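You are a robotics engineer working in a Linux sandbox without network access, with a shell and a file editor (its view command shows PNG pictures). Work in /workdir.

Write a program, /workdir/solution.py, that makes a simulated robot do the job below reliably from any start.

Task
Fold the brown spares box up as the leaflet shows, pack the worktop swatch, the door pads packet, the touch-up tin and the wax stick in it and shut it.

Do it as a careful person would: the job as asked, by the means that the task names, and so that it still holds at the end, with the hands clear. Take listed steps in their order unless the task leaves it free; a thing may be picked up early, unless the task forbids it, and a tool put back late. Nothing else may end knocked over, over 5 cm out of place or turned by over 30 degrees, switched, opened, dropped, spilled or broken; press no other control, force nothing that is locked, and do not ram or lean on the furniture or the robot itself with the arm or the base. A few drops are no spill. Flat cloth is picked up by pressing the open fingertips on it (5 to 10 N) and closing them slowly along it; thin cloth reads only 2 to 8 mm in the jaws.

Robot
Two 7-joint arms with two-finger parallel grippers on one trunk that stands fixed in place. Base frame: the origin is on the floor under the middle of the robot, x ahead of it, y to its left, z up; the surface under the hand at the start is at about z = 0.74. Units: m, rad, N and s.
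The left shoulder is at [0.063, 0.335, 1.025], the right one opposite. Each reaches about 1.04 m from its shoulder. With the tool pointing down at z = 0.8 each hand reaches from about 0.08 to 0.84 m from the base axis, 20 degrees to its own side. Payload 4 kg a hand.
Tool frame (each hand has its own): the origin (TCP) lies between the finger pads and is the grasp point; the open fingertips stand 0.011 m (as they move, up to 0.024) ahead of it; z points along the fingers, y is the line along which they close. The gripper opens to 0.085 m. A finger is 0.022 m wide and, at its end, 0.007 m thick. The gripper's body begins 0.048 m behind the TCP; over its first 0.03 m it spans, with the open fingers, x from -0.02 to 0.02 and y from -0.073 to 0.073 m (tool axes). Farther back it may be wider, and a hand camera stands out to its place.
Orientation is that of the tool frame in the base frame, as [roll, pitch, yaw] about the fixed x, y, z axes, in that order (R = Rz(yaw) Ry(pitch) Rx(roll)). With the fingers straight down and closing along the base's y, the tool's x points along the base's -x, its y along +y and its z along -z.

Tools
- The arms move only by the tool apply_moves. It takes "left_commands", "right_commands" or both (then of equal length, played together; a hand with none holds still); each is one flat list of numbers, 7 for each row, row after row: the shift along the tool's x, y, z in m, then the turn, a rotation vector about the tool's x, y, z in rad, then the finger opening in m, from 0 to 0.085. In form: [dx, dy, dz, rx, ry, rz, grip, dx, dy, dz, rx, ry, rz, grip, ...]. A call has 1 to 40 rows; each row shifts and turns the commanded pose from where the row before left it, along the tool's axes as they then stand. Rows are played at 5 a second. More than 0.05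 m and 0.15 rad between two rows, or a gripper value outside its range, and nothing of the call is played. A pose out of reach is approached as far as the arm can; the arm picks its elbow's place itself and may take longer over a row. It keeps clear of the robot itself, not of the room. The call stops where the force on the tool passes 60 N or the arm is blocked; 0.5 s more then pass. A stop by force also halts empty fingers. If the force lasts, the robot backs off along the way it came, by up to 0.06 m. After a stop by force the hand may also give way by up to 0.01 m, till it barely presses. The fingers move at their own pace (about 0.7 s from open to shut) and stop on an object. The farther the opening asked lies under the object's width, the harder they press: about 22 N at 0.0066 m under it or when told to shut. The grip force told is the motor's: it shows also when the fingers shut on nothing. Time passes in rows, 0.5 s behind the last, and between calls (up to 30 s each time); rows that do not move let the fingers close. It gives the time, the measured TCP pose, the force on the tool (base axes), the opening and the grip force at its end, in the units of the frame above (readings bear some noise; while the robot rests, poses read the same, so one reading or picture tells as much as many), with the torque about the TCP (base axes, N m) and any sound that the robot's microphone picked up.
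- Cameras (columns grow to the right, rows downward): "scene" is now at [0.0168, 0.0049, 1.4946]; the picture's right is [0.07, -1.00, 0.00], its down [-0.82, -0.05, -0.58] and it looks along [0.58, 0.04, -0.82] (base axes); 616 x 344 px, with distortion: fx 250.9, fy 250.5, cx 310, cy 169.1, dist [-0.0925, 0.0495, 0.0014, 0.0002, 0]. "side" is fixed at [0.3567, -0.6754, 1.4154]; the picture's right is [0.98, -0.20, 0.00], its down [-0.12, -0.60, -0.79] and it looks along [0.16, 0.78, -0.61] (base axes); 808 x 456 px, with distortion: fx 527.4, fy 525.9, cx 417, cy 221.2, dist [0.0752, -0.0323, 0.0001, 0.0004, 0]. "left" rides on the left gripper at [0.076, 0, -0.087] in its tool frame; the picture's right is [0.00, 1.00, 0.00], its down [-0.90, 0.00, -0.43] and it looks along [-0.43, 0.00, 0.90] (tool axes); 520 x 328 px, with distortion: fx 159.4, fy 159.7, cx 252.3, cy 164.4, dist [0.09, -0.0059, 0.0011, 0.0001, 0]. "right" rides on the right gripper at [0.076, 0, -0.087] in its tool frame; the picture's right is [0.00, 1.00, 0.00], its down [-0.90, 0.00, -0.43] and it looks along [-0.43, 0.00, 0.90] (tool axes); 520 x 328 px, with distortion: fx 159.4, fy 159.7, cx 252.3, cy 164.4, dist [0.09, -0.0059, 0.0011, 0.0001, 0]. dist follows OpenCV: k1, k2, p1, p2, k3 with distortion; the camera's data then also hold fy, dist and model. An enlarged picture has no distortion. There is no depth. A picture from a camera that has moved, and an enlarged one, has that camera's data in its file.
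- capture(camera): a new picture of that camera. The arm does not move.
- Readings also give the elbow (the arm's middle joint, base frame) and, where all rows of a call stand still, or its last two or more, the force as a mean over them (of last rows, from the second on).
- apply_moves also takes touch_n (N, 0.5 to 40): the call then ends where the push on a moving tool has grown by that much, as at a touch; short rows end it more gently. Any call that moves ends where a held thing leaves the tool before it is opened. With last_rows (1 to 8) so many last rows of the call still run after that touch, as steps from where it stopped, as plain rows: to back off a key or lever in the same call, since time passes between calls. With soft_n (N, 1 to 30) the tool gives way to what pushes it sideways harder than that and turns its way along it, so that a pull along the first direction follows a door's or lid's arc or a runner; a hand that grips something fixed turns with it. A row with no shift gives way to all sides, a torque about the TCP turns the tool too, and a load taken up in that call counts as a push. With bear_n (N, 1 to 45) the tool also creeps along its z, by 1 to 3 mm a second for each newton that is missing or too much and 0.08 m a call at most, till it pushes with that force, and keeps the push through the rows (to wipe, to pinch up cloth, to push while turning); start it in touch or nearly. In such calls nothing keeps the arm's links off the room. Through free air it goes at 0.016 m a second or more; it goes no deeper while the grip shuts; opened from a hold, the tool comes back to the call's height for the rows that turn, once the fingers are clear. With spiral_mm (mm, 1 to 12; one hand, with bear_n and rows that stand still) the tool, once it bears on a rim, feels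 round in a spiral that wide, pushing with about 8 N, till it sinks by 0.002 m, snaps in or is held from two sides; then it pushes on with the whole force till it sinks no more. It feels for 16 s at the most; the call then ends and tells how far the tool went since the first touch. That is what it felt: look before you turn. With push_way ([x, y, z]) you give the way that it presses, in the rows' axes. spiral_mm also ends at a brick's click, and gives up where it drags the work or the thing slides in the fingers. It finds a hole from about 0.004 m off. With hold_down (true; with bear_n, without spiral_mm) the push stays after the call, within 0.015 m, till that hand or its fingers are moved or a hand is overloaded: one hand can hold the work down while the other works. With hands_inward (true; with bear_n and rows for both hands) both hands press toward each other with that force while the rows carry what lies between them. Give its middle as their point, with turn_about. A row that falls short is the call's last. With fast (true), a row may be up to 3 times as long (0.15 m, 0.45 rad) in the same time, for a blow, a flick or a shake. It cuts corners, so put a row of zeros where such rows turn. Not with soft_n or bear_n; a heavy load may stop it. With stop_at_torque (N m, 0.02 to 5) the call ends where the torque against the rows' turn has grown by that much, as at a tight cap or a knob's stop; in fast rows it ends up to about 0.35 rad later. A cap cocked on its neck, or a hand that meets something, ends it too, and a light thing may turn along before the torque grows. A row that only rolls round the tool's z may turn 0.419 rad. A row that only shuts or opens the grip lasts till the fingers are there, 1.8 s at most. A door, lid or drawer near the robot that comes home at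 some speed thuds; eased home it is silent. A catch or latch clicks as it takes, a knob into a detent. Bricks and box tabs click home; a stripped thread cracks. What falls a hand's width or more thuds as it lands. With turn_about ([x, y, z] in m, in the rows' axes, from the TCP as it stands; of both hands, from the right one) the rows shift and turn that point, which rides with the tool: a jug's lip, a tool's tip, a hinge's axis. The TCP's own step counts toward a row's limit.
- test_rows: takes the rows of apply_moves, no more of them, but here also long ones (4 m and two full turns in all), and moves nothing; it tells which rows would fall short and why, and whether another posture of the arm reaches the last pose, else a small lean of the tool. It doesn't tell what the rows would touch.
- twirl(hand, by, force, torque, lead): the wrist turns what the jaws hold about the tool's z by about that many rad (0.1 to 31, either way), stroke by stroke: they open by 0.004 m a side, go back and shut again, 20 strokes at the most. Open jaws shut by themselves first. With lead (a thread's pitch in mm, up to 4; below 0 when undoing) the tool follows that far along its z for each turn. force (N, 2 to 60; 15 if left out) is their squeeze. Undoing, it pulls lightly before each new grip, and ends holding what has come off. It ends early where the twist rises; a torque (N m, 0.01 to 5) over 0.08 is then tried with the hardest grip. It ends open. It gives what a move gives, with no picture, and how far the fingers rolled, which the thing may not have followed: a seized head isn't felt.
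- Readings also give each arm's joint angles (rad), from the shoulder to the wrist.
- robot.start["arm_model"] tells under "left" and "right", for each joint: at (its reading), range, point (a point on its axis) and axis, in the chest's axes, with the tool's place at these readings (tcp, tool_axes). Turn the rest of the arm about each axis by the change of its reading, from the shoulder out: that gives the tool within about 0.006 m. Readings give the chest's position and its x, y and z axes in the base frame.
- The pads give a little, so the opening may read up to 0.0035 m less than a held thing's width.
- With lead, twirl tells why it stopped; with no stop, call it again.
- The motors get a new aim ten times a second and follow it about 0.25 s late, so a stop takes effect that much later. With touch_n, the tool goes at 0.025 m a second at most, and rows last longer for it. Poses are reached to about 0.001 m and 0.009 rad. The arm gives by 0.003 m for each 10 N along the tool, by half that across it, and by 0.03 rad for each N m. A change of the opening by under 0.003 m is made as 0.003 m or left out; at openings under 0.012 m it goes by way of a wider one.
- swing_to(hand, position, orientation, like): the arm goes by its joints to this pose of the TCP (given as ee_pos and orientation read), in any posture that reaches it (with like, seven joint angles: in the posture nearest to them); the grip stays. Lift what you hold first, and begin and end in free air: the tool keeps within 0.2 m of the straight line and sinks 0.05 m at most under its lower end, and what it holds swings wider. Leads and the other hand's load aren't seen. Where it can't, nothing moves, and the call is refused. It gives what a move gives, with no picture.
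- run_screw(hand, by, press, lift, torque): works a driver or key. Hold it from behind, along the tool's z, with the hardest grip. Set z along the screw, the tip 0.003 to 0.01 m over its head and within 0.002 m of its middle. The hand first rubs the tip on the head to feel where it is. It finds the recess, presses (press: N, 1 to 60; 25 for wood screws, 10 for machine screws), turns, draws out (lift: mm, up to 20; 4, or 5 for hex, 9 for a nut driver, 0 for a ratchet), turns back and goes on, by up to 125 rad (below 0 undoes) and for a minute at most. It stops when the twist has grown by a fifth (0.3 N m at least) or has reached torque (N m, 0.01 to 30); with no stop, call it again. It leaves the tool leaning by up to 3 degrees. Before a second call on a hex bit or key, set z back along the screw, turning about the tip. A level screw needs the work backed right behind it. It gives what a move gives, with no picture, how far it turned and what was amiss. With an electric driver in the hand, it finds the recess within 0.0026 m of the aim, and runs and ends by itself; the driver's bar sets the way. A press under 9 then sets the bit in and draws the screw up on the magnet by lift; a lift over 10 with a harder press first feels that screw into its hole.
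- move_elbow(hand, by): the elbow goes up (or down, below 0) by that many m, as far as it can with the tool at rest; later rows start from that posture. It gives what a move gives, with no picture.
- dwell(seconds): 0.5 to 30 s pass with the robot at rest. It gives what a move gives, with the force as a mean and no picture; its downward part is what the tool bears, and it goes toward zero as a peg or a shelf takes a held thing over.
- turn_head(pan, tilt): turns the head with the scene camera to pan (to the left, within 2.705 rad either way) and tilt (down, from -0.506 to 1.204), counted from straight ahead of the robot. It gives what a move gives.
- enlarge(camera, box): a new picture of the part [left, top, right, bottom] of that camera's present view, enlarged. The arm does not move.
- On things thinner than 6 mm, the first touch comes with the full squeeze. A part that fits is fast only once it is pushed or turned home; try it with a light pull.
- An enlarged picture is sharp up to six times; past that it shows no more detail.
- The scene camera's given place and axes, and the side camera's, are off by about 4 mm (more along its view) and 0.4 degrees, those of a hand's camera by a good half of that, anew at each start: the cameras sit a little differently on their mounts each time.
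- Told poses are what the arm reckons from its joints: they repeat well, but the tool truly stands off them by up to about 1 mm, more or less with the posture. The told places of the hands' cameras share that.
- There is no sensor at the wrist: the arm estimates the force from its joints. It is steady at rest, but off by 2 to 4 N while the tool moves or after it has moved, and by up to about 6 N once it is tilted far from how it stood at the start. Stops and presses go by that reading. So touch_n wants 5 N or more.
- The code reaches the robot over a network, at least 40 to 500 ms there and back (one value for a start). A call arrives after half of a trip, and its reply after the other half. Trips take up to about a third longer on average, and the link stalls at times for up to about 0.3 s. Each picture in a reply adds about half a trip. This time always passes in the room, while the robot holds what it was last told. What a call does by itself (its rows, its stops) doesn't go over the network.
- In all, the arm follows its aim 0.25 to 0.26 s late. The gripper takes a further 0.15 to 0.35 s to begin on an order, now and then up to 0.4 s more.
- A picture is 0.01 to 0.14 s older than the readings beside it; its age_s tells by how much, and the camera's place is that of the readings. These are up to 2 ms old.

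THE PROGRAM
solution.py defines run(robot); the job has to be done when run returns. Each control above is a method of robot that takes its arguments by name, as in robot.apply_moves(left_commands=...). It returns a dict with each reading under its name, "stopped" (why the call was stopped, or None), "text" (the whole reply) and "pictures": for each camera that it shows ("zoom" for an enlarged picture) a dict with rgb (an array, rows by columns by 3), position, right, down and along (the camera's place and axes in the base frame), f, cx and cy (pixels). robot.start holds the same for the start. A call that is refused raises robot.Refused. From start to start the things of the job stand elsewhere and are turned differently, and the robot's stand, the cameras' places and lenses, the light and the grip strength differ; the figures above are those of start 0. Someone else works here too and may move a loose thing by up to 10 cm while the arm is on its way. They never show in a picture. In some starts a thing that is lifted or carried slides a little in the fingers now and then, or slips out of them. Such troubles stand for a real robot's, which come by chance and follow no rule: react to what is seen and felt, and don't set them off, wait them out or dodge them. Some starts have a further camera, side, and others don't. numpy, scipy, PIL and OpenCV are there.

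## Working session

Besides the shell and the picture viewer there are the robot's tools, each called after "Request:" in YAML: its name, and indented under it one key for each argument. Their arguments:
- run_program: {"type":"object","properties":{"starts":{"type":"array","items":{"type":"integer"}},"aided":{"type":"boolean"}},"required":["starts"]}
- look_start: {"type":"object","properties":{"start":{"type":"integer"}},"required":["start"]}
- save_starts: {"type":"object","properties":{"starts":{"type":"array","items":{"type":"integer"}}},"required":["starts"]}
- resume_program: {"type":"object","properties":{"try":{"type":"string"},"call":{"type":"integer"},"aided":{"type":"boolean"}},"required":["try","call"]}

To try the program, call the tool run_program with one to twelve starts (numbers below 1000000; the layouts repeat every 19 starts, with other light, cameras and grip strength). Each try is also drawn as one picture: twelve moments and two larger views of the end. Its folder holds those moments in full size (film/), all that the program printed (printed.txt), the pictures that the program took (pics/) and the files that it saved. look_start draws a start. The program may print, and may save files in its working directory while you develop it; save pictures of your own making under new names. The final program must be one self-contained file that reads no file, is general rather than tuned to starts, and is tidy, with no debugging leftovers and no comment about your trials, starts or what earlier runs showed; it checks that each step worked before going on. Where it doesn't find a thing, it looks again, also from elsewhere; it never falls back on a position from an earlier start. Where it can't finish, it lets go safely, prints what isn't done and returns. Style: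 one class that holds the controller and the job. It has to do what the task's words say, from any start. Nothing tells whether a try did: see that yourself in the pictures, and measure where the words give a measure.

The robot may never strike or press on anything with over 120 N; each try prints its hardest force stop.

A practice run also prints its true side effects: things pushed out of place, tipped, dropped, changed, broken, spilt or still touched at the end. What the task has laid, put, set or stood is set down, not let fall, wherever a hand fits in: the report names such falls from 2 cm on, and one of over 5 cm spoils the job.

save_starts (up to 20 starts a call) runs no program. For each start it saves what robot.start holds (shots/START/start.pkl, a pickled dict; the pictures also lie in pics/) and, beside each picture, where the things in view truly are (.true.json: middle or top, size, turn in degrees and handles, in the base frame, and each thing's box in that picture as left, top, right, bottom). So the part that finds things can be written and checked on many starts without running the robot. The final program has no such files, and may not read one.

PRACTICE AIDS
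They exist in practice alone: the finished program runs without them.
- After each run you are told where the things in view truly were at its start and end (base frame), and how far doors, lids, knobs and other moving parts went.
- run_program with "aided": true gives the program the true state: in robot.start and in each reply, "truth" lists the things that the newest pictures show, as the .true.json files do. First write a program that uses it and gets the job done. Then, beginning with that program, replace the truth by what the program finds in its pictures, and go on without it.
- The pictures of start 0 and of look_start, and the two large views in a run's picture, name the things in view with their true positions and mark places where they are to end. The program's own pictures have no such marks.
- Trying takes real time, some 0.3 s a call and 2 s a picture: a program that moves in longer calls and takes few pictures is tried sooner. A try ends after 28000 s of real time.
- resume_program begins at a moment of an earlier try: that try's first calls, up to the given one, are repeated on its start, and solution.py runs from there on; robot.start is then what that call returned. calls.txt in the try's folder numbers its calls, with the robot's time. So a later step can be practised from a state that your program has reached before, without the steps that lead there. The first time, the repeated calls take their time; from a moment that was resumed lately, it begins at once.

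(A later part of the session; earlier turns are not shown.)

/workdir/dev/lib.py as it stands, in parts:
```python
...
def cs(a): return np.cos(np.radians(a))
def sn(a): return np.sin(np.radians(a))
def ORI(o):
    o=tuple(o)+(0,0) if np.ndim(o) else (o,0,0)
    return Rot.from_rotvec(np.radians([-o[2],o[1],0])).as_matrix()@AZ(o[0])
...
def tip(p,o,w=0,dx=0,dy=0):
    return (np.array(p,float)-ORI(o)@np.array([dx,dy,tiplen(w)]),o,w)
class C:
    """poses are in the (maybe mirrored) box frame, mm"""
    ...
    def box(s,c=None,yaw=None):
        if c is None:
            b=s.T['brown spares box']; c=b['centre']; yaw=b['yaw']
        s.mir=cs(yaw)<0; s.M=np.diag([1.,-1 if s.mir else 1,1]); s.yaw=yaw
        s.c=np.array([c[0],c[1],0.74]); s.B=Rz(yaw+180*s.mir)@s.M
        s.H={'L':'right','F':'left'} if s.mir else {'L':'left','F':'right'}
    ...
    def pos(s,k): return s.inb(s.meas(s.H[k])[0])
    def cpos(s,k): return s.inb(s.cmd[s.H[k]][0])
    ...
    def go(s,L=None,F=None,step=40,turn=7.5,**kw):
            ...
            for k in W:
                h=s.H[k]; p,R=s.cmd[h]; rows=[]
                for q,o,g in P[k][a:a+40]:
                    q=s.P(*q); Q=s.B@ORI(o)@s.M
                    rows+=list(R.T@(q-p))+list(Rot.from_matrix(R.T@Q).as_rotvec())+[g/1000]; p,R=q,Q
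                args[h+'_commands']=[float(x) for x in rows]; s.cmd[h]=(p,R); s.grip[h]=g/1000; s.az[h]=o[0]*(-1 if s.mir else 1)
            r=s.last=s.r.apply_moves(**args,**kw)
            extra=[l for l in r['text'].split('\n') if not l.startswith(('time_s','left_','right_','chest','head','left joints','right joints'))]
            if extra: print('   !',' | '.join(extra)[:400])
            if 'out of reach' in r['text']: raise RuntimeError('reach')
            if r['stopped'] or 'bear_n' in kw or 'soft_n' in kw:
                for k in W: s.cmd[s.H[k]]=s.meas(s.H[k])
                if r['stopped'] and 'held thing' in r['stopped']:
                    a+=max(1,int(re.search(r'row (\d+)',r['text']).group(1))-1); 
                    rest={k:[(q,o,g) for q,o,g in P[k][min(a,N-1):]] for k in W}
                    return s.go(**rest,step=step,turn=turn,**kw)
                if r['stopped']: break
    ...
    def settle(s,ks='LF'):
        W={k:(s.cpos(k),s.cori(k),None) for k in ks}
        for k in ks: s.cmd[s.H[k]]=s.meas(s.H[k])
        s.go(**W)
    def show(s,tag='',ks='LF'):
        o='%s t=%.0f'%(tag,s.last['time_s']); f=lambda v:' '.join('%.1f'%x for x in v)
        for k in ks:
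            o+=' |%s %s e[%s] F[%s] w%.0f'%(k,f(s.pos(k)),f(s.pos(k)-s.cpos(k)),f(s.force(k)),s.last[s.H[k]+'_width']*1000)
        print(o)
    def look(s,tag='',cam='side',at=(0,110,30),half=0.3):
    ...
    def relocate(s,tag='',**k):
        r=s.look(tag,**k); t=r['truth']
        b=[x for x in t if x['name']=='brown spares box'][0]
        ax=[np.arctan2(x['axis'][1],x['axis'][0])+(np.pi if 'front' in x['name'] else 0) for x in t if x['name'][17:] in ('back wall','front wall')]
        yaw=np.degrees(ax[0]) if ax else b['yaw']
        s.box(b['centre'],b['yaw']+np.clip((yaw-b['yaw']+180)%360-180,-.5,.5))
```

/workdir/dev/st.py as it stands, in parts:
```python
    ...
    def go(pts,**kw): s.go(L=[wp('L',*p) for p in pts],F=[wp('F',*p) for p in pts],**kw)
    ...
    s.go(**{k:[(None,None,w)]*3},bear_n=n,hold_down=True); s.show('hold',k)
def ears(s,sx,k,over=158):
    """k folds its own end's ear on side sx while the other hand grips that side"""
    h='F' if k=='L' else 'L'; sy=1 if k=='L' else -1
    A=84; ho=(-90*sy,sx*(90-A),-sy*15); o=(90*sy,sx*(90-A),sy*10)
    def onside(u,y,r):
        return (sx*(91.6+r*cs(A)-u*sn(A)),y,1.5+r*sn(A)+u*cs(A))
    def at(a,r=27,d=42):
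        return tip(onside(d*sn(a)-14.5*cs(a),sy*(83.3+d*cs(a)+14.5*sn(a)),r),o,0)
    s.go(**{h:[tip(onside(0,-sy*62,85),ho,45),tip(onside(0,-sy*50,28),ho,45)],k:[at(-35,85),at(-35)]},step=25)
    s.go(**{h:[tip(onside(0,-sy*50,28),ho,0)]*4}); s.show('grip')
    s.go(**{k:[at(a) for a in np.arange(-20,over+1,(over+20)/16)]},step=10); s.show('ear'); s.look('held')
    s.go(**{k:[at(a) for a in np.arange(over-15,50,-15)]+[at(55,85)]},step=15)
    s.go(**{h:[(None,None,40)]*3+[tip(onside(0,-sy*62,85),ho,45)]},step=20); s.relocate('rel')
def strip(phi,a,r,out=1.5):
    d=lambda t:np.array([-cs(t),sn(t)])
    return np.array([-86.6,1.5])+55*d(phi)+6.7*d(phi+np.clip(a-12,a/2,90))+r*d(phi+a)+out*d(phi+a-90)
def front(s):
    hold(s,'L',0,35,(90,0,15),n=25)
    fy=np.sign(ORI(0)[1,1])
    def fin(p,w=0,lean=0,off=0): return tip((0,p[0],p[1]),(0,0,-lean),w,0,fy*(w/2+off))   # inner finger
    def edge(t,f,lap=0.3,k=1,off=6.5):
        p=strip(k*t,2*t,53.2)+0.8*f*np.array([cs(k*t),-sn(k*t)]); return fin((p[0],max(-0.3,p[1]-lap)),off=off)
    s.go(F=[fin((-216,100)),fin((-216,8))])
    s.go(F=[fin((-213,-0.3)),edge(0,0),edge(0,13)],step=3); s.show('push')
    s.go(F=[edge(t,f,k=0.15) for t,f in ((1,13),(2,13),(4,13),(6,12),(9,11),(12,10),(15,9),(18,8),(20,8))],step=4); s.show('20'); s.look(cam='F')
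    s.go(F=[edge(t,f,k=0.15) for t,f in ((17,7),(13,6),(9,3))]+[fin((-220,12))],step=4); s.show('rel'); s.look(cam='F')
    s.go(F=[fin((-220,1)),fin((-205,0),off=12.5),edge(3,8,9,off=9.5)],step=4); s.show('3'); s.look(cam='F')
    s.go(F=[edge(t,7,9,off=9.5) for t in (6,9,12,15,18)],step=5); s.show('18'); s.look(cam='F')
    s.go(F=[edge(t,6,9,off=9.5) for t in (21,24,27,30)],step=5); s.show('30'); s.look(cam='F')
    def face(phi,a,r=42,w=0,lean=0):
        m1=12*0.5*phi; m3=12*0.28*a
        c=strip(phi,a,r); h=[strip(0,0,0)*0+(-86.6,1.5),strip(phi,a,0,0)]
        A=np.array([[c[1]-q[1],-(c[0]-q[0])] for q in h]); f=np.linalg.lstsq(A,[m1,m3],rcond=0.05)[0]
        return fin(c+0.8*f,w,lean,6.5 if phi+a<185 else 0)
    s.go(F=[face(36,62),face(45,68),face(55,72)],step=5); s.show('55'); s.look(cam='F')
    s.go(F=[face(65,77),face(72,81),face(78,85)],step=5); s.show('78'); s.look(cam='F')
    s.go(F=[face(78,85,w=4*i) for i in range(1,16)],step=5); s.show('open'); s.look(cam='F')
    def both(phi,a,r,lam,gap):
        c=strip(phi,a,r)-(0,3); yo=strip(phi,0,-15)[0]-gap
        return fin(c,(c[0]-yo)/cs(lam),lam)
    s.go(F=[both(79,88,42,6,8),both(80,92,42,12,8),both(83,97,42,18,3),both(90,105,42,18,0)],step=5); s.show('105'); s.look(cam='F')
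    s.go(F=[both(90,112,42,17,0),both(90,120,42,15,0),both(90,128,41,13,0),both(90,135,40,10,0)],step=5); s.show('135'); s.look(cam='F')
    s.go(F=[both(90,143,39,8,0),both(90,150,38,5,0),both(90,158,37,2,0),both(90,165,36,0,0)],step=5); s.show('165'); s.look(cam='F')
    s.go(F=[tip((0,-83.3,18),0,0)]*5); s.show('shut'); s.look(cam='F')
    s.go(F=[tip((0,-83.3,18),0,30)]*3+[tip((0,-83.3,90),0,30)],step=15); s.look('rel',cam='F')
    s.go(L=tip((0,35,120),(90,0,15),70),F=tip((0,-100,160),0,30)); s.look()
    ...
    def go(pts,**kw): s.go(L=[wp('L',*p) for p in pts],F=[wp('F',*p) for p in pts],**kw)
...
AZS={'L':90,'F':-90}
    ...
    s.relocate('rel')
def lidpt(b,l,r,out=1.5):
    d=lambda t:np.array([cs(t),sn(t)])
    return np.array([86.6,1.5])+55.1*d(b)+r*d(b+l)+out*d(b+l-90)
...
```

Request:
resume_program:
  try: "runs/025_start14"
  call: 124
  aided: true

```text
start 14: the program crashed; ended at 278 s after 17 calls; force stops 0; side effects: spares box lid is still touched; spares box left dust is still touched; picture: runs/026_start14/film.png
truly, at the start (base frame, m): brown spares box middle [0.471, 0.035, 0.741], turned -176.0 degrees; worktop swatch middle [0.468, 0.37, 0.75], turned -162.0 degrees; brown spares box inside top [0.471, 0.033, 0.743], turned -176.0 degrees; door pads packet middle [0.54, -0.441, 0.75], turned -119.0 degrees; touch-up tin middle [0.597, 0.271, 0.753], turned -119.0 degrees; wax stick middle [0.755, 0.199, 0.749], turned 65.0 degrees; brown spares box back wall middle [0.478, -0.079, 0.741], turned to -0.0 degrees (shut 90.0, open 0.0); brown spares box right back ear middle [0.359, -0.085, 0.741], turned to 0.0 degrees (shut 90.0, open 0.0); brown spares box lid middle [0.485, -0.188, 0.741], turned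 to 0.0 degrees (shut 90.0, open 0.0); brown spares box right lid wing middle [0.377, -0.198, 0.741], turned to 0.0 degrees (shut 90.0, open 0.0); brown spares box left back ear middle [0.597, -0.07, 0.741], turned to 0.0 degrees (shut 90.0, open 0.0); brown spares box right side middle [0.352, 0.027, 0.741], turned to -0.0 degrees (shut 90.0, open 0.0); brown spares box left lid wing middle [0.594, -0.185, 0.741], turned to 0.0 degrees (shut 90.0, open 0.0); brown spares box inner wall middle [0.46, 0.21, 0.741], turned to -0.0 degrees (shut 90.0, open 0.0); brown spares box wall top middle [0.462, 0.18, 0.741], turned to -0.0 degrees (shut 90.0, open 0.0); brown spares box left side middle [0.59, 0.042, 0.741], turned to 0.0 degrees (shut 90.0, open 0.0)
truly, at the end (base frame, m): brown spares box middle [0.514, 0.041, 0.742], turned -179.0 degrees; worktop swatch middle [0.468, 0.37, 0.75], turned -162.0 degrees; brown spares box inside top [0.514, 0.039, 0.743], turned -179.0 degrees; door pads packet middle [0.54, -0.441, 0.75], turned -119.0 degrees; touch-up tin middle [0.597, 0.271, 0.753], turned -119.0 degrees; wax stick middle [0.755, 0.199, 0.749], turned 65.0 degrees; brown spares box lid middle [0.519, -0.183, 0.741], turned to 0.0 degrees (shut 90.0, open 0.0); brown spares box left lid wing middle [0.595, -0.185, 0.76], turned to 119.8 degrees (shut 90.0, open 0.0); brown spares box lid flap middle [0.52, -0.26, 0.764], turned to 99.9 degrees (shut 90.0, open 0.0); brown spares box right lid wing middle [0.41, -0.188, 0.742], turned to 2.3 degrees (shut 90.0, open 0.0); brown spares box back wall middle [0.516, -0.074, 0.742], turned to -0.1 degrees (shut 90.0, open 0.0); brown spares box left back ear middle [0.578, -0.044, 0.769], turned to 84.2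 degrees (shut 90.0, open 0.0); brown spares box right back ear middle [0.453, -0.048, 0.769], turned to 81.1 degrees (shut 90.0, open 0.0); brown spares box left side middle [0.606, 0.042, 0.769], turned to 89.3 degrees (shut 90.0, open 0.0); brown spares box right side middle [0.422, 0.039, 0.769], turned to 89.4 degrees (shut 90.0, open 0.0); brown spares box inner wall middle [0.512, 0.12, 0.769], turned to 88.5 degrees (shut 90.0, open 0.0)
truly, parts that move: brown spares box back wall turns from 90 (shut) to 0 (open) degrees: -0 at the start, -0.2 to -0 on the way, -0.1 at the end; brown spares box right back ear turns from 90 (shut) to 0 (open) degrees: 0 at the start, 0 to 81.3 on the way, 81.1 at the end; brown spares box lid turns from 90 (shut) to 0 (open) degrees: 0 at the start, 0 to 0.1 on the way, 0 at the end; brown spares box right lid wing turns from 90 (shut) to 0 (open) degrees: 0 at the start, 0 to 15.7 on the way, 2.3 at the end; brown spares box left back ear turns from 90 (shut) to 0 (open) degrees: 0 at the start, 0 to 84.4 on the way, 84.2 at the end; brown spares box right side turns from 90 (shut) to 0 (open) degrees: -0 at the start, -0 to 89.4 on the way, 89.4 at the end; brown spares box left lid wing turns from 90 (shut) to 0 (open) degrees: 0 at the start, 0 to 172 on the way, 119.8 at the end; brown spares box inner wall turns from 90 (shut) to 0 (open) degrees: -0 at the start, -0 to 88.5 on the way, 88.5 at the end
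  LOOK  [0. 0. 2.] 0 t0 FLAP=100 TOP=91 far_be=84 far_side=89 far_wing=100 nr_be=81 nr_side=89 nr_wing=2
hold t=251 |L 43.9 230.3 32.6 e[0.0 0.0 0.0] F[-6.9 3.1 28.0] w0
push t=257 |L 41.1 228.6 26.8 e[-2.8 -1.7 -5.8] F[-8.6 1.1 31.6] w0 |F -131.0 229.6 36.6 e[0.5 -0.4 0.6] F[1.1 1.3 -0.7] w0
broke t=258 |L 41.1 228.6 26.8 e[-2.8 -1.7 -5.8] F[-8.4 1.1 31.5] w0 |F -127.0 230.1 47.5 e[0.5 0.1 0.1] F[0.6 1.7 -0.8] w0
  LOOK  [10.02 -1.9   2.  ] 0 t0 FLAP=100 INNER=88 far_be=84 far_side=89 far_wing=120 nr_be=81 nr_side=89 nr_wing=2
  LOOK rel [10.02 -1.9   2.  ] 0 t0 FLAP=100 INNER=88 far_be=84 far_side=89 far_wing=120 nr_be=81 nr_side=89 nr_wing=2
over t=270 |L 41.2 228.5 26.7 e[-2.7 -1.8 -5.9] F[-9.0 1.2 33.5] w0 |F -63.8 230.1 27.4 e[-0.4 0.1 0.1] F[0.4 0.5 1.0] w0
  LOOK held [10.02 -1.9   2.  ] 0 t0 FLAP=100 INNER=88 far_be=84 far_side=89 far_wing=120 nr_be=81 nr_side=89 nr_wing=2
   ! left hand out of reach, approached as far as the arm can: row 18 (row 18: the arm would meet the other arm; short by 0.009 m and 0.0 rad)
Traceback (most recent call last):
  File "solution.py", line 270, in run
    crease(s,'F',(-87,230),(-1,0),48,174,125)
    ~~~~~~^^^^^^^^^^^^^^^^^^^^^^^^^^^^^^^^^^^
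  File "solution.py", line 251, in crease
    s.go(**{k:[at(a,0) for a in np.arange(over,70,-10)]+[wp(45,45),wp(45,100)]},step=10)
    ~~~~^^^^^^^^^^^^^^^^^^^^^^^^^^^^^^^^^^^^^^^^^^^^^^^^^^^^^^^^^^^^^^^^^^^^^^^^^^^^^^^^
  File "solution.py", line 78, in go
    if 'out of reach' in r['text']: raise RuntimeError('reach')
                                    ^^^^^^^^^^^^^^^^^^^^^^^^^^^
RuntimeError: reach
```

```bash
cd /workdir
cp dev/st.py dev/st_old.py; python3 - <<'E'
s=open('dev/st_old.py').read()
ears=s[s.index('def ears('):s.index('def strip(')]
lid=s[s.index('def lidpt('):]
new='''AZS={'L':90,'F':-90}; SG={'L':1,'F':-1}
def hold(s,k,x,y,w=50,n=30,lean=20):
    o=(AZS[k],0,SG[k]*lean)
    s.go(**{k:tip((x,y,100),o,w)}); s.go(**{k:tip((x,y,11),o,w)})
    way=s.cmd[s.H[k]][1].T@[0,0,-1.]
    s.go(**{k:[(None,None,w)]*3},bear_n=n,hold_down=True,push_way=[float(v) for v in way]); s.show('hold',k)
def up(s,k,z=110):
    p=s.pos(k); s.go(**{k:[((p[0],p[1],p[2]+6),None,None),((p[0],p[1],z),None,None)]})
def crease(s,k,hinge,u,L,over,shift=(0,0)):
    u=np.array(u,float); hinge=np.array(hinge,float)
    V=np.array([[6.5,0],[12.5,6.5]]) if u[0] else np.array([[11.,0]]); V=np.vstack([V,V*(-1,1)])
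    def wp(x,z,lean=0): return tip((*(hinge+u*x),z),(AZS[k],*(u*lean)),0)
    def at(a,f=4,lap=9):
        d=np.array([cs(a),sn(a)]); n=np.array([sn(a),-cs(a)])
        if a<=85: return wp(L*cs(a)+1.5*sn(a)+V[:,0].max()-0.8*min(11,f/max(sn(a),0.1)),max(0.5,1.5+L*sn(a)-1.5*cs(a)-lap))
        lean=np.clip((a-90)*0.45,0,20); Q=V@np.array([[cs(lean),-sn(lean)],[sn(lean),cs(lean)]])
        p=(L-lap-7*np.clip((a-90)/45,0,1))*d+(1.5-(Q@n).min()-0.8*f)*n
        return wp(p[0],p[1]+1.5,lean)
    E=L+V[0,0]
    s.go(**{k:[wp(E+14,100),wp(E+14,8)]}); s.settle(k)
    s.go(**{k:[wp(E+5,-1),wp(E,-1),wp(E-9,-1),wp(E-10,5),wp(E-10,12)]},step=2.5); s.show('push')
    ez=(s.pos(k)-s.cpos(k))[2]
    s.go(**{k:[wp(E-12,L*sn(22)-ez),wp(E-14,L*sn(30)-ez)]},step=2.5); s.show('broke'); s.look()
    s.go(**{k:[wp(E-8,L*sn(20)-ez),wp(E,L*sn(12)),wp(E+14,8)]},step=3); s.look('rel')
    hinge=hinge+shift
    s.go(**{k:[wp(E+14,6)]},step=15)
    s.go(**{k:[at(10,0)]+[at(a) for a in np.linspace(16,over,32)]},step=5); s.show('over')
    s.r.dwell(seconds=3); s.look('held')
    s.go(**{k:[at(a,0) for a in np.arange(over,70,-10)]+[wp(45,45),wp(45,100)]},step=10)
    s.relocate('rel')
def sides(s):
    for sx in (1,-1):
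        hold(s,'L',-20*sx,40); crease(s,'F',(sx*91.6,-10),(sx,0),55,152,(0,-35)); up(s,'L')
def wings(s):
    s.go(L=tip((0,300,120),90,0),F=tip((0,100,120),(-90,0,-20),50))
    hold(s,'F',0,167)
    for sx in (1,-1): crease(s,'L',(sx*87,218),(sx,0),48,174,(0,40))
    crease(s,'L',(0,304.7),(0,1),47.3,174); up(s,'F')
'''+ears+'''def strip(phi,a,r,out=1.5):
    d=lambda t:np.array([-cs(t),sn(t)])
    return np.array([-86.6,1.5])+55*d(phi)+6.7*d(phi+np.clip(a-12,a/2,90))+r*d(phi+a)+out*d(phi+a-90)
def front(s):
    s.go(L=tip((0,60,120),(90,0,15),70),F=tip((0,-200,120),0,0))
    hold(s,'L',0,35,70,25,15)
    fy=np.sign(ORI(0)[1,1])
    def fin(p,w=0,lean=0,off=0): return tip((0,p[0],p[1]),(0,0,-lean),w,0,fy*(w/2+off))   # inner finger
    def edge(t,f,lap=0.3,k=1,off=6.5):
        p=strip(k*t,2*t,53.2)+0.8*f*np.array([cs(k*t),-sn(k*t)]); return fin((p[0],max(-0.7,p[1]-lap)),off=off)
    s.go(F=[fin((-220,100)),fin((-220,8))]); s.settle('F')
    s.go(F=[fin((-213,-0.7)),edge(0,0,1),edge(0,13,1)],step=3); s.show('push')
    s.go(F=[edge(t,f,k=0.15) for t,f in ((1,13),(2,13),(4,13),(6,12),(9,11),(12,10),(15,9),(18,8),(20,8))],step=4); s.show('20'); s.look(cam='F')
    s.go(F=[edge(t,f,k=0.15) for t,f in ((17,7),(13,6),(9,3))]+[fin((-220,12))],step=4); s.look('rel',cam='F')
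    s.go(F=[fin((-220,1)),fin((-205,0),off=12.5),edge(3,8,9,off=9.5)],step=4)
    s.go(F=[edge(t,7,9,off=9.5) for t in (6,9,12,15,18)]+[edge(t,6,9,off=9.5) for t in (21,24,27,30)],step=5); s.show('30'); s.look(cam='F')
    def face(phi,a,r=42,w=0):
        return fin(strip(phi,a,r)-(0,3),w,0,6.5)
    s.go(F=[face(36,62),face(45,68),face(55,72),face(65,77),face(72,81),face(76,85)],step=5); s.show('78'); s.look(cam='F')
    s.go(F=[face(76,85,w=4*i) for i in range(1,16)],step=5); s.show('open'); s.look(cam='F')
    def both(phi,a,r,lam,gap):
        c=strip(phi,a,r)-(0,3); yo=strip(phi,0,-15)[0]-gap
        return fin(c,(c[0]-yo)/cs(lam),lam)
    s.go(F=[both(77,88,42,6,8),both(77,94,42,12,8),both(78,102,42,18,3),both(81,112,42,18,0)],step=5); s.show('112'); s.look(cam='F')
    s.go(F=[both(84,120,42,16,0),both(87,128,42,13,0),both(90,135,42,10,0)],step=5); s.show('135'); s.look(cam='F')
    s.go(F=[both(90,143,43,8,0),both(90,150,44,5,0),both(90,158,46,2,0),tip((0,-77,7),0,24)],step=5); s.show('165'); s.look(cam='F')
    s.go(F=[tip((0,-78,7),0,0)]*5+[tip((0,-83,7),0,0)]*6); s.show('shut'); s.look(cam='F')
    s.go(F=[tip((0,-83.3,7),0,30)]*3+[tip((0,-83.3,80),0,30)],step=15)
    s.go(F=[tip((0,-83.3,80),-90,0),tip((0,-83.3,64),-90,0)],step=15)
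    s.go(F=[tip((0,-83.3,41),-90,0)]+[(None,None,0)]*6,step=3); s.show('press')
    s.go(F=[tip((0,-83.3,60),-90,0),tip((0,-83.3,100),-90,0)],step=10); up(s,'L'); s.relocate()
'''+lid
open('dev/st.py','w').write(new)
E
cat > dev/e11.py <<'E'
def run(robot):
    s=C(robot); s.box()
    s.go(L=(None,90,50),F=(None,-90,0))
    s.go(L=tip((0,60,130),(90,0,20),50),F=tip((100,-130,130),(-90,0,0),0))
    sides(s)
    s.go(L=tip((-100,100,130),(90,0,15),45),F=tip((100,-130,130),(-90,0,0),0))
    for sx,k in ((-1,'F'),(-1,'L'),(1,'L'),(1,'F')): ears(s,sx,k)
    front(s)
    wings(s)
E
sed -i "s/s.show('grip')/None/; s/s.show('ear'); s.look('held')/None/" dev/st.py; cat dev/lib.py dev/st.py dev/e11.py > solution.py
```

```text
(no output)
```

Request:
run_program:
  starts: [14]
  aided: true

```text
start 14: the program ran to its end; ended at 297 s after 141 calls; force stops 0; side effects: none; picture: runs/027_start14/film.png
truly, at the start (base frame, m): brown spares box middle [0.471, 0.035, 0.741], turned -176.0 degrees; worktop swatch middle [0.468, 0.37, 0.75], turned -162.0 degrees; brown spares box inside top [0.471, 0.033, 0.743], turned -176.0 degrees; door pads packet middle [0.54, -0.441, 0.75], turned -119.0 degrees; touch-up tin middle [0.597, 0.271, 0.753], turned -119.0 degrees; wax stick middle [0.755, 0.199, 0.749], turned 65.0 degrees; brown spares box back wall middle [0.478, -0.079, 0.741], turned to -0.0 degrees (shut 90.0, open 0.0); brown spares box right back ear middle [0.359, -0.085, 0.741], turned to 0.0 degrees (shut 90.0, open 0.0); brown spares box lid middle [0.485, -0.188, 0.741], turned to 0.0 degrees (shut 90.0, open 0.0); brown spares box right lid wing middle [0.377, -0.198, 0.741], turned to 0.0 degrees (shut 90.0, open 0.0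); brown spares box left back ear middle [0.597, -0.07, 0.741], turned to 0.0 degrees (shut 90.0, open 0.0); brown spares box right side middle [0.352, 0.027, 0.741], turned to -0.0 degrees (shut 90.0, open 0.0); brown spares box left lid wing middle [0.594, -0.185, 0.741], turned to 0.0 degrees (shut 90.0, open 0.0); brown spares box inner wall middle [0.46, 0.21, 0.741], turned to -0.0 degrees (shut 90.0, open 0.0); brown spares box wall top middle [0.462, 0.18, 0.741], turned to -0.0 degrees (shut 90.0, open 0.0); brown spares box left side middle [0.59, 0.042, 0.741], turned to 0.0 degrees (shut 90.0, open 0.0)
truly, at the end (base frame, m): brown spares box middle [0.477, 0.037, 0.742], turned -176.0 degrees; worktop swatch middle [0.468, 0.37, 0.75], turned -162.0 degrees; brown spares box inside top [0.478, 0.035, 0.743], turned -176.0 degrees; door pads packet middle [0.54, -0.441, 0.75], turned -119.0 degrees; touch-up tin middle [0.597, 0.271, 0.753], turned -119.0 degrees; wax stick middle [0.755, 0.199, 0.749], turned 65.0 degrees; brown spares box lid flap middle [0.498, -0.263, 0.764], turned to 99.8 degrees (shut 90.0, open 0.0); brown spares box back wall middle [0.485, -0.077, 0.742], turned to -0.0 degrees (shut 90.0, open 0.0); brown spares box lid middle [0.493, -0.186, 0.741], turned to 0.0 degrees (shut 90.0, open 0.0); brown spares box left lid wing middle [0.601, -0.182, 0.744], turned to 7.3 degrees (shut 90.0, open 0.0); brown spares box left back ear middle [0.604, -0.067, 0.745], turned to -0.0 degrees (shut 90.0, open 0.0); brown spares box right lid wing middle [0.385, -0.197, 0.742], turned to 0.3 degrees (shut 90.0, open 0.0); brown spares box right back ear middle [0.366, -0.084, 0.742], turned to 0.1 degrees (shut 90.0, open 0.0); brown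 spares box left side middle [0.596, 0.045, 0.745], turned to 6.9 degrees (shut 90.0, open 0.0); brown spares box right side middle [0.359, 0.029, 0.742], turned to 0.1 degrees (shut 90.0, open 0.0); brown spares box front wall middle [0.47, 0.151, 0.741], turned to 0.0 degrees (shut 90.0, open 0.0)
truly, parts that move: brown spares box back wall turns from 90 (shut) to 0 (open) degrees: -0 at the start, -0 to -0 on the way, -0 at the end; brown spares box right back ear turns from 90 (shut) to 0 (open) degrees: 0 at the start, 0 to 0.1 on the way, 0.1 at the end; brown spares box lid turns from 90 (shut) to 0 (open) degrees: 0 at the start, 0 to 0.1 on the way, 0 at the end; brown spares box right lid wing turns from 90 (shut) to 0 (open) degrees: 0 at the start, 0 to 0.3 on the way, 0.3 at the end; brown spares box left back ear turns from 90 (shut) to 0 (open) degrees: 0 at the start, 0 to 0 on the way, -0 at the end; brown spares box right side turns from 90 (shut) to 0 (open) degrees: -0 at the start, -0 to 11.8 on the way, 0.1 at the end; brown spares box left lid wing turns from 90 (shut) to 0 (open) degrees: 0 at the start, 0 to 14.7 on the way, 7.3 at the end; brown spares box inner wall turns from 90 (shut) to 0 (open) degrees: -0 at the start, -1.1 to 14.5 on the way, -1.1 at the end
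31.1 e[0.5 0.0 0.3] F[-0.1 -1.4 0.5] w24
  LOOK  [1.   0.07 1.  ] 0 t0 INNER=-1 TOP=7 far_side=7
shut t=183 |L 1.4 40.3 19.9 e[0.5 0.0 -0.5] F[-3.9 1.0 23.5] w74 |F 0.7 -82.4 31.4 e[0.7 0.6 0.4] F[-0.2 0.1 0.8] w0
  LOOK  [1.   0.07 1.  ] 0 t0 INNER=-1 TOP=7 far_side=7
press t=192 |L 1.4 40.1 19.7 e[0.5 -0.2 -0.7] F[-4.0 0.5 24.7] w74 |F -0.0 -82.6 65.9 e[-0.0 0.7 0.9] F[1.6 -0.4 -0.2] w0
   ! stopped in row 4 (right hand): the held thing left the tool; the commanded pose is now the measured one
  LOOK  [ 2.06 -0.86  2.  ] 0 t0 INNER=-1 TOP=7 far_side=7
hold t=204 |F 0.1 161.2 25.3 e[0.0 0.0 0.0] F[-1.8 -4.7 18.5] w52
push t=212 |L 135.9 218.6 35.9 e[4.4 0.6 -0.1] F[7.8 0.7 -3.5] w0 |F 0.4 161.5 25.1 e[0.3 0.3 -0.2] F[-3.2 -7.4 28.8] w52
broke t=214 |L 127.3 218.2 47.9 e[-0.2 0.2 -0.2] F[0.6 -0.4 -1.1] w0 |F 0.4 161.6 25.1 e[0.3 0.4 -0.2] F[-3.1 -7.1 28.5] w52
  LOOK  [-0.07  1.    2.  ] 0 t0 far_side=7 far_wing=5
  LOOK rel [-0.07  1.    2.  ] 0 t0 far_side=7 far_wing=5
over t=227 |L 63.5 257.9 27.4 e[0.2 -0.1 0.1] F[0.2 -0.2 1.4] w0 |F 0.4 161.7 25.1 e[0.3 0.5 -0.2] F[-3.1 -6.9 28.7] w52
  LOOK held [-0.07  1.    2.  ] 0 t0 far_side=7 far_wing=7
  LOOK rel [-0.07  1.    2.  ] 0 t0 far_side=7 far_wing=7
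push t=243 |L -131.8 218.2 36.4 e[-0.3 0.2 0.4] F[-0.9 1.1 -0.5] w0 |F 0.7 161.0 25.2 e[0.5 0.8 -0.1] F[-2.9 -6.6 28.1] w52
broke t=244 |L -127.4 217.8 48.3 e[0.1 -0.2 0.7] F[0.3 -0.9 -0.4] w0 |F 0.7 161.0 25.2 e[0.5 0.8 -0.1] F[-3.0 -6.7 28.5] w52
  LOOK  [0. 0. 2.] 0 t0 far_side=7 far_wing=7
  LOOK rel [0. 0. 2.] 0 t0 far_side=7 far_wing=7
over t=257 |L -63.5 257.8 28.3 e[-0.1 -0.2 1.1] F[-0.3 -1.3 1.1] w0 |F 0.7 161.1 25.2 e[0.4 0.9 -0.1] F[-2.9 -6.7 28.6] w52
  LOOK held [0. 0. 2.] 0 t0 far_side=7 far_wing=7
  LOOK rel [0. 0. 2.] 0 t0 far_side=7 far_wing=7
push t=272 |L 0.4 360.9 34.1 e[0.4 7.9 -1.9] F[0.8 13.5 -1.3] w0 |F 0.8 161.2 25.1 e[0.6 1.0 -0.2] F[-2.9 -6.8 29.6] w53
broke t=274 |L 0.5 355.3 49.7 e[0.5 6.3 0.2] F[-0.3 9.9 0.6] w0 |F 0.8 161.2 25.1 e[0.6 1.0 -0.2] F[-2.9 -6.7 29.5] w53
  LOOK  [0. 0. 2.] 0 t0 FLAP=33 far_side=7 far_wing=7
  LOOK rel [0. 0. 2.] 0 t0 FLAP=12 far_side=7 far_wing=7
over t=287 |L 0.4 283.3 31.6 e[0.4 1.4 3.3] F[-0.8 3.3 13.8] w0 |F 0.8 161.3 25.1 e[0.6 1.1 -0.2] F[-2.8 -6.4 29.0] w53
  LOOK held [1.   0.07 2.  ] 0 t0 FLAP=172 far_side=7 far_wing=7
  LOOK rel [1.   0.07 2.  ] 0 t0 FLAP=100 far_side=7 far_wing=7
   ! stopped in row 3 (left hand): the held thing left the tool; the commanded pose is now the measured one
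```

```bash
cd /workdir && cut -c1-170 runs/027_start14/printed.txt | head -52 | grep -v "LOOK rel"
```

```text
hold t=14 |L -19.7 46.7 25.6 e[0.0 0.0 0.0] F[-7.0 4.2 24.2] w52
push t=21 |L -19.6 46.4 25.5 e[0.1 -0.4 -0.1] F[-6.9 3.3 29.8] w53 |F 149.3 -11.4 37.1 e[6.2 -1.4 1.1] F[9.9 0.9 -1.9] w0
broke t=23 |L -19.7 46.2 25.5 e[0.0 -0.5 -0.1] F[-6.7 3.1 29.6] w53 |F 139.7 -10.6 49.8 e[0.6 -0.6 -0.6] F[0.6 -0.4 -0.3] w0
  LOOK  [ 0.07 -1.    1.  ] 0 t0 far_side=6
over t=35 |L -19.6 46.0 25.5 e[0.2 -0.8 -0.1] F[-6.2 2.7 29.3] w52 |F 65.4 -45.2 41.4 e[0.4 -0.2 -0.2] F[-0.0 0.4 -0.7] w0
  LOOK held [ 0.07 -1.    1.  ] 0 t0 far_side=7
   ! stopped in row 3 (right hand): the held thing left the tool; the commanded pose is now the measured one
hold t=49 |L 20.4 46.8 25.8 e[0.0 0.0 0.0] F[-6.1 3.0 23.2] w52
push t=57 |L 22.8 46.3 25.6 e[2.4 -0.5 -0.2] F[-4.7 3.6 28.4] w53 |F -147.5 -10.7 34.2 e[-4.4 -0.7 -1.8] F[-7.5 -2.3 -3.4] w0
broke t=59 |L 23.0 46.2 25.6 e[2.7 -0.6 -0.2] F[-4.8 3.6 28.4] w53 |F -138.8 -9.4 53.8 e[0.3 0.6 0.5] F[-0.1 0.6 -1.2] w0
  LOOK  [ 3.06 -0.79  1.  ] 0 t0 far_side=7
over t=72 |L 23.2 45.9 25.6 e[2.9 -0.9 -0.2] F[-5.6 3.0 30.2] w52 |F -64.6 -44.8 42.3 e[0.4 0.2 0.7] F[0.2 0.3 0.6] w0
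  LOOK held [ 4.06 -0.72  1.  ] 0 t0 far_side=7
   ! stopped in row 2 (right hand): the held thing left the tool; the commanded pose is now the measured one
hold t=146 |L 0.9 40.3 20.4 e[0.0 0.0 0.0] F[-4.8 2.2 20.5] w73
push t=151 |L 1.4 40.6 20.1 e[0.5 0.3 -0.3] F[-4.3 1.3 24.0] w74 |F 0.7 -205.8 24.0 e[0.7 -8.2 0.7] F[1.9 -11.5 -1.0] w0
20 t=154 |L 1.2 40.8 20.0 e[0.4 0.5 -0.4] F[-4.6 2.2 24.1] w74 |F 0.5 -193.2 66.9 e[0.5 -5.9 0.5] F[1.6 -8.7 3.0] w0
  LOOK  [1.   0.07 1.  ] 0 t0 FRONT=8 INNER=14 TOP=16 far_side=7
30 t=166 |L 1.1 40.7 19.8 e[0.2 0.4 -0.6] F[-4.3 1.8 23.8] w74 |F 0.8 -142.2 101.6 e[0.8 0.3 0.3] F[0.7 0.1 0.0] w0
  LOOK  [1.   0.07 1.  ] 0 t0 INNER=-1 TOP=7 far_side=7
78 t=170 |L 1.1 40.5 19.8 e[0.2 0.2 -0.6] F[-4.2 1.6 23.6] w74 |F -0.0 -61.2 94.4 e[-0.0 0.2 0.0] F[-0.2 0.6 -0.2] w0
  LOOK  [1.   0.07 1.  ] 0 t0 INNER=-1 TOP=7 far_side=7
open t=174 |L 1.1 40.4 19.8 e[0.2 0.1 -0.6] F[-4.2 1.4 23.7] w74 |F 0.5 -91.8 89.2 e[0.5 -0.4 0.0] F[1.5 0.5 -0.4] w60
  LOOK  [1.   0.07 1.  ] 0 t0 INNER=-1 TOP=7 far_side=7
112 t=177 |L 1.1 40.3 19.8 e[0.2 0.0 -0.6] F[-4.0 1.3 23.6] w74 |F -0.2 -77.2 58.4 e[-0.2 0.5 0.6] F[-0.6 0.5 0.2] w51
  LOOK  [1.   0.07 1.  ] 0 t0 INNER=-1 TOP=7 far_side=7
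135 t=178 |L 1.1 40.2 19.9 e[0.2 -0.1 -0.5] F[-3.9 1.0 23.4] w74 |F 0.5 -72.4 43.7 e[0.5 0.1 0.2] F[1.3 0.9 0.7] w40
  LOOK  [1.   0.07 1.  ] 0 t0 INNER=-1 TOP=7 far_side=7
165 t=180 |L 1.2 40.2 19.9 e[0.3 -0.1 -0.5] F[-3.9 1.1 23.5] w74 |F 0.5 -77.0 31.1 e[0.5 0.0 0.3] F[-0.1 -1.4 0.5] w24
  LOOK  [1.   0.07 1.  ] 0 t0 INNER=-1 TOP=7 far_side=7
shut t=183 |L 1.4 40.3 19.9 e[0.5 0.0 -0.5] F[-3.9 1.0 23.5] w74 |F 0.7 -82.4 31.4 e[0.7 0.6 0.4] F[-0.2 0.1 0.8] w0
  LOOK  [1.   0.07 1.  ] 0 t0 INNER=-1 TOP=7 far_side=7
press t=192 |L 1.4 40.1 19.7 e[0.5 -0.2 -0.7] F[-4.0 0.5 24.7] w74 |F -0.0 -82.6 65.9 e[-0.0 0.7 0.9] F[1.6 -0.4 -0.2] w0
   ! stopped in row 4 (right hand): the held thing left the tool; the commanded pose is now the measured one
  LOOK  [ 2.06 -0.86  2.  ] 0 t0 INNER=-1 TOP=7 far_side=7
hold t=204 |F 0.1 161.2 25.3 e[0.0 0.0 0.0] F[-1.8 -4.7 18.5] w52
push t=212 |L 135.9 218.6 35.9 e[4.4 0.6 -0.1] F[7.8 0.7 -3.5] w0 |F 0.4 161.5 25.1 e[0.3 0.3 -0.2] F[-3.2 -7.4 28.8] w52
broke t=214 |L 127.3 218.2 47.9 e[-0.2 0.2 -0.2] F[0.6 -0.4 -1.1] w0 |F 0.4 161.6 25.1 e[0.3 0.4 -0.2] F[-3.1 -7.1 28.5] w52
  LOOK  [-0.07  1.    2.  ] 0 t0 far_side=7 far_wing=5
over t=227 |L 63.5 257.9 27.4 e[0.2 -0.1 0.1] F[0.2 -0.2 1.4] w0 |F 0.4 161.7 25.1 e[0.3 0.5 -0.2] F[-3.1 -6.9 28.7] w52
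  LOOK held [-0.07  1.    2.  ] 0 t0 far_side=7 far_wing=7
```

```bash
cd /workdir && python3 - <<'E'
import pickle, numpy as np
np.set_printoptions(precision=4,suppress=True,linewidth=200)
s=pickle.load(open('shots/14/start.pkl','rb'))
print([k for k in s])
m=s['arm_model']
for h in m:
    print(h, m[h] if not isinstance(m[h],dict) else '')
    if isinstance(m[h],dict):
        for k,v in m[h].items():
            if isinstance(v,list) and isinstance(v[0],dict):
                for j in v: print('   ',j)
            else: print('  ',k,v)
print(s['text'][:1500])
E
```

```text
['stopped', 'text', 'time_s', 'left_ee_pos', 'left_orientation', 'left_ft_force', 'left_torque', 'left_width', 'left_grip_force', 'left_joint angles', 'left_elbow', 'right_ee_pos', 'right_orientation', 'right_ft_force', 'right_torque', 'right_width', 'right_grip_force', 'right_joint angles', 'right_elbow', 'chest position', 'chest axes', 'head pan, tilt', 'pictures', 'arm_model']
left 
   at [0.01396, 0.17715, -0.39741, 1.57516, 0.06929, 1.40342, 2.72394]
   range [[-3.05433, 3.05433], [-2.19911, 2.19911], [-3.05433, 3.05433], [0.03491, 2.53073], [-3.05433, 3.05433], [-2.04204, 2.04204], [-3.05433, 3.05433]]
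   point [[0.06, 0.33, -0.1284], [0.0601, 0.3354, 0.0], [0.0972, 0.3412, 0.2071], [0.1318, 0.3349, 0.4146], [0.3171, 0.2458, 0.3803], [0.4126, 0.2033, 0.3626], [0.4125, 0.2031, 0.1952]]
   axis [[0.0, 0.0, -1.0], [0.0139, 0.9999, 0.0], [0.1761, -0.0024, 0.9844], [0.3937, 0.9167, -0.0682], [0.9014, -0.3996, -0.1668], [0.4053, 0.9142, 0.0001], [-0.0001, 0.0002, -1.0]]
   slides [False, False, False, False, False, False, False]
   tcp [0.4125, 0.2032, 0.0531]
   tool_axes [[-1.0, -0.0003, 0.0001], [-0.0003, 1.0, 0.0002], [-0.0001, 0.0002, -1.0]]
right 
   at [0.23911, 0.4379, -0.51016, 1.40132, 0.2166, 1.35612, 2.39093]
   range [[-3.05433, 3.05433], [-2.19911, 2.19911], [-3.05433, 3.05433], [0.03491, 2.53073], [-3.05433, 3.05433], [-2.04204, 2.04204], [-3.05433, 3.05433]]
   point [[0.06, -0.33, -0.1284], [0.0613, -0.3352, 0.0], [0.1495, -0.3203, 0.1905], [0.2321, -0.2944, 0.3824], [0.3765, -0.1502, 0.3395], [0.4518, -0.0792, 0.317], [0.4522, -0.0793, 0.1495]]
   axis [[0.0, 0.0, 1.0], [-0.2369, 0.9715, 0.0], [-0.412, -0.1005, -0.9056], [-0.6363, 0.7431, 0.2071], [-0.7123, -0.6691, 0.2121], [-0.6851, 0.7284, -0.003], [-0.0028, 0.0015, 1.0]]
   slides [False, False, False, False, False, False, False]
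   tcp [0.4526, -0.0796, 0.0075]
   tool_axes [[-1.0, -0.0041, -0.0028], [-0.0041, 1.0, -0.0016], [0.0028, -0.0015, -1.0]]
time_s: 0.0
left_ee_pos: [0.4123, 0.2034, 1.0779]
left_orientation: [3.142, 0.0, -3.141]
left_ft_force: [0.0, 0.0, 0.0]
left_torque: [0.0, 0.0, 0.0]
left_width: 0.0852
left_grip_force: 0.1
left_joint angles: [0.014, 0.176, -0.398, 1.576, 0.07, 1.403, 2.724]
left_elbow: [0.1321, 0.3349, 1.439]
right_ee_pos: [0.4525, -0.0793, 1.0324]
right_orientation: [-3.14, 0.004, -3.136]
right_ft_force: [0.0, 0.0, 0.0]
right_torque: [0.0, 0.0, 0.0]
right_width: 0.0852
right_grip_force: 0.0
right_joint angles: [0.239, 0.438, -0.51, 1.401, 0.216, 1.356, 2.391]
right_elbow: [0.2318, -0.294, 1.4069]
chest position: [0.0001, -0.0001, 1.0248]
chest axes: [[1.0, 0.0004, 0.0], [-0.0004, 1.0, 0.0], [0.0, 0.0, 1.0]]
head pan, tilt: [-0.112, 0.984]
```

```bash
cd /workdir
python3 - <<'E'
s=open('dev/st.py').read()
a=s.index('def crease('); b=s.index('def sides(')
s=s[:a]+'''def bite(s,k,wp,E,u,deep=11):
    """push the fingertips on a flat edge until the arm gives by deep mm; gives where the edge is, from E"""
    s.go(**{k:[wp(E+14,100),wp(E+14,8)]}); s.settle(k)
    x=E-deep; s.go(**{k:[wp(E+7,-1),wp(x,-1)]},step=2.5)
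    for i in range(2):
        e=(s.pos(k)-s.cpos(k))[:2]@u
        if e>deep-1.5: break
        x-=min(5,deep-e); s.go(**{k:[wp(x,-1)]},step=2.5)
    s.show('bite'); return x+(s.pos(k)-s.cpos(k))[:2]@u-E
def crease(s,k,hinge,u,L,over,shift=(0,0)):
    u=np.array(u,float); hinge=np.array(hinge,float); az=-2*AZS[k] if u[0] else AZS[k]
    def wp(x,z,lean=0): return tip((*(hinge+u*x),z),(az,*(u*lean)),0)
    def at(a,f=4,lap=9):
        d=np.array([cs(a),sn(a)]); n=np.array([sn(a),-cs(a)])
        if a<=85: return wp(L*cs(a)+1.5*sn(a)+11-0.8*min(13,f/max(sn(a),0.1)),max(0,1.5+L*sn(a)-1.5*cs(a)-lap))
        lean=np.clip((a-90)*0.45,0,20)
        p=(L-lap-5*np.clip((a-90)/45,0,1))*d+(1.5+11*abs(sn(a+lean))-0.8*f)*n
        return wp(p[0],p[1]+1.5,lean)
    E=L+11
    du=bite(s,k,wp,E,u); hinge=hinge+u*du
    s.go(**{k:[wp(E-11.5,6),wp(E-12,11)]},step=3.5)
    ez=(s.pos(k)-s.cpos(k))[2]
    s.go(**{k:[wp(E-14,L*sn(22)-ez),wp(L*cs(32)+11-9,L*sn(32)-ez)]},step=3.5); s.show('broke du=%.1f'%du); s.look()
    s.go(**{k:[wp(E-8,L*sn(20)-ez),wp(E,L*sn(12)),wp(E+12,8)]},step=3); s.look('rel')
    hinge=hinge+shift
    s.go(**{k:[wp(E+12,6)]},step=15)
    s.go(**{k:[at(10,0),at(10)]+[at(a) for a in np.linspace(16,over,32)]},step=5); s.show('over')
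    s.r.dwell(seconds=3); s.look('held')
    s.go(**{k:[at(a,0) for a in np.arange(over,70,-10)]+[wp(45,45),wp(45,100)]},step=10)
    s.relocate('rel')
'''+s[b:]
a=s.index("    s.go(L=tip((0,60,120),(90,0,15),70),F=tip((0,-200,120),0,0))"); b=s.index("    s.go(F=[face(76,85,w=4*i)")
s=s[:a]+'''    s.go(L=tip((0,60,120),(90,0,15),70),F=tip((0,-200,120),-90,0))
    hold(s,'L',0,35,70,30,15)
    fy=np.sign(ORI(0)[1,1])
    def fin(p,w=0,lean=0,off=0): return tip((0,p[0],p[1]),(0,0,-lean),w,0,fy*(w/2+off))   # inner finger
    du=bite(s,'F',lambda x,z:tip((0,-x,z),-90,0),212.5,(0,-1),10)
    def nar(p,az=-90): return tip((0,p[0]-11-du,max(-0.5,p[1])),az,0)
    def edge(t,f,lap=0.3,k=1): return nar(strip(k*t,2*t,53.2)+0.8*f*np.array([cs(k*t),-sn(k*t)])-(0,lap))
    s.go(F=[edge(t,f,k=0.1) for t,f in ((2,13),(4,13),(6,13),(9,12),(12,11),(15,10),(18,9),(21,9))],step=5); s.show('20 du=%.1f'%du); s.look(cam='F')
    s.go(F=[edge(t,f,k=0.1) for t,f in ((17,7),(13,6),(9,3))]+[nar((-211,12))],step=4); s.look('rel',cam='F')
    s.go(F=[nar((-211,1)),nar((-203,0)),edge(2,12,7)],step=4)
    s.go(F=[edge(t,9,7) for t in (4,6,9,12,15,18)]+[edge(t,6,8) for t in (21,24,27,30)],step=5); s.show('30'); s.look(cam='F')
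    def face(phi,a,r=42,w=0):
        return fin(strip(phi,a,r)-(0,3),w,0,6.5)
    s.go(F=[nar(strip(36,62,42)-(0,3)),nar(strip(45,68,42)-(0,3)),nar(strip(45,68,42)-(0,3),0)],step=5); s.show('twist'); s.look(cam='F')
    s.go(F=[face(55,72),face(65,77),face(72,81),face(76,85)],step=5); s.show('78'); s.look(cam='F')
'''+s[b:]
s=s.replace("s.go(L=tip((0,300,120),90,0),F=tip((0,100,120),(-90,0,-20),50))\n    hold(s,'F',0,167)","s.go(L=tip((0,300,120),90,0),F=tip((0,100,120),(-90,0,-20),50)); s.go(L=tip((0,300,120),-180,0))\n    hold(s,'F',0,167)")
s=s.replace("    crease(s,'L',(0,304.7)","    s.go(L=tip((-60,340,120),-180,0)); s.go(L=tip((-60,340,120),90,0))\n    crease(s,'L',(0,304.7)")
s=s.replace("def hold(s,k,x,y,w=50,n=30","def hold(s,k,x,y,w=50,n=35")
open('dev/st.py','w').write(s)
s=open('dev/lib.py').read()
s=s.replace("[:400])","[:300].split('; the commanded')[0])").replace("if extra: print","if extra and 'held thing' not in r['text']: print")
open('dev/lib.py','w').write(s)
E
cat > dev/e11.py <<'E'
def run(robot):
    s=C(robot); s.box()
    s.go(L=(None,90,50),F=(None,180,0))
    s.go(L=tip((0,60,130),(90,0,20),50),F=tip((100,-130,130),(180,0,0),0))
    sides(s)
    s.go(F=tip((-100,-150,130),180,0)); s.go(F=(None,-90,0))
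    s.go(L=tip((-100,100,130),(90,0,15),45),F=tip((100,-130,130),(-90,0,0),0))
    for sx,k in ((-1,'F'),(-1,'L'),(1,'L'),(1,'F')): ears(s,sx,k)
    front(s)
    wings(s)
E
cat dev/lib.py dev/st.py dev/e11.py > solution.py
```

```text
(no output)
```

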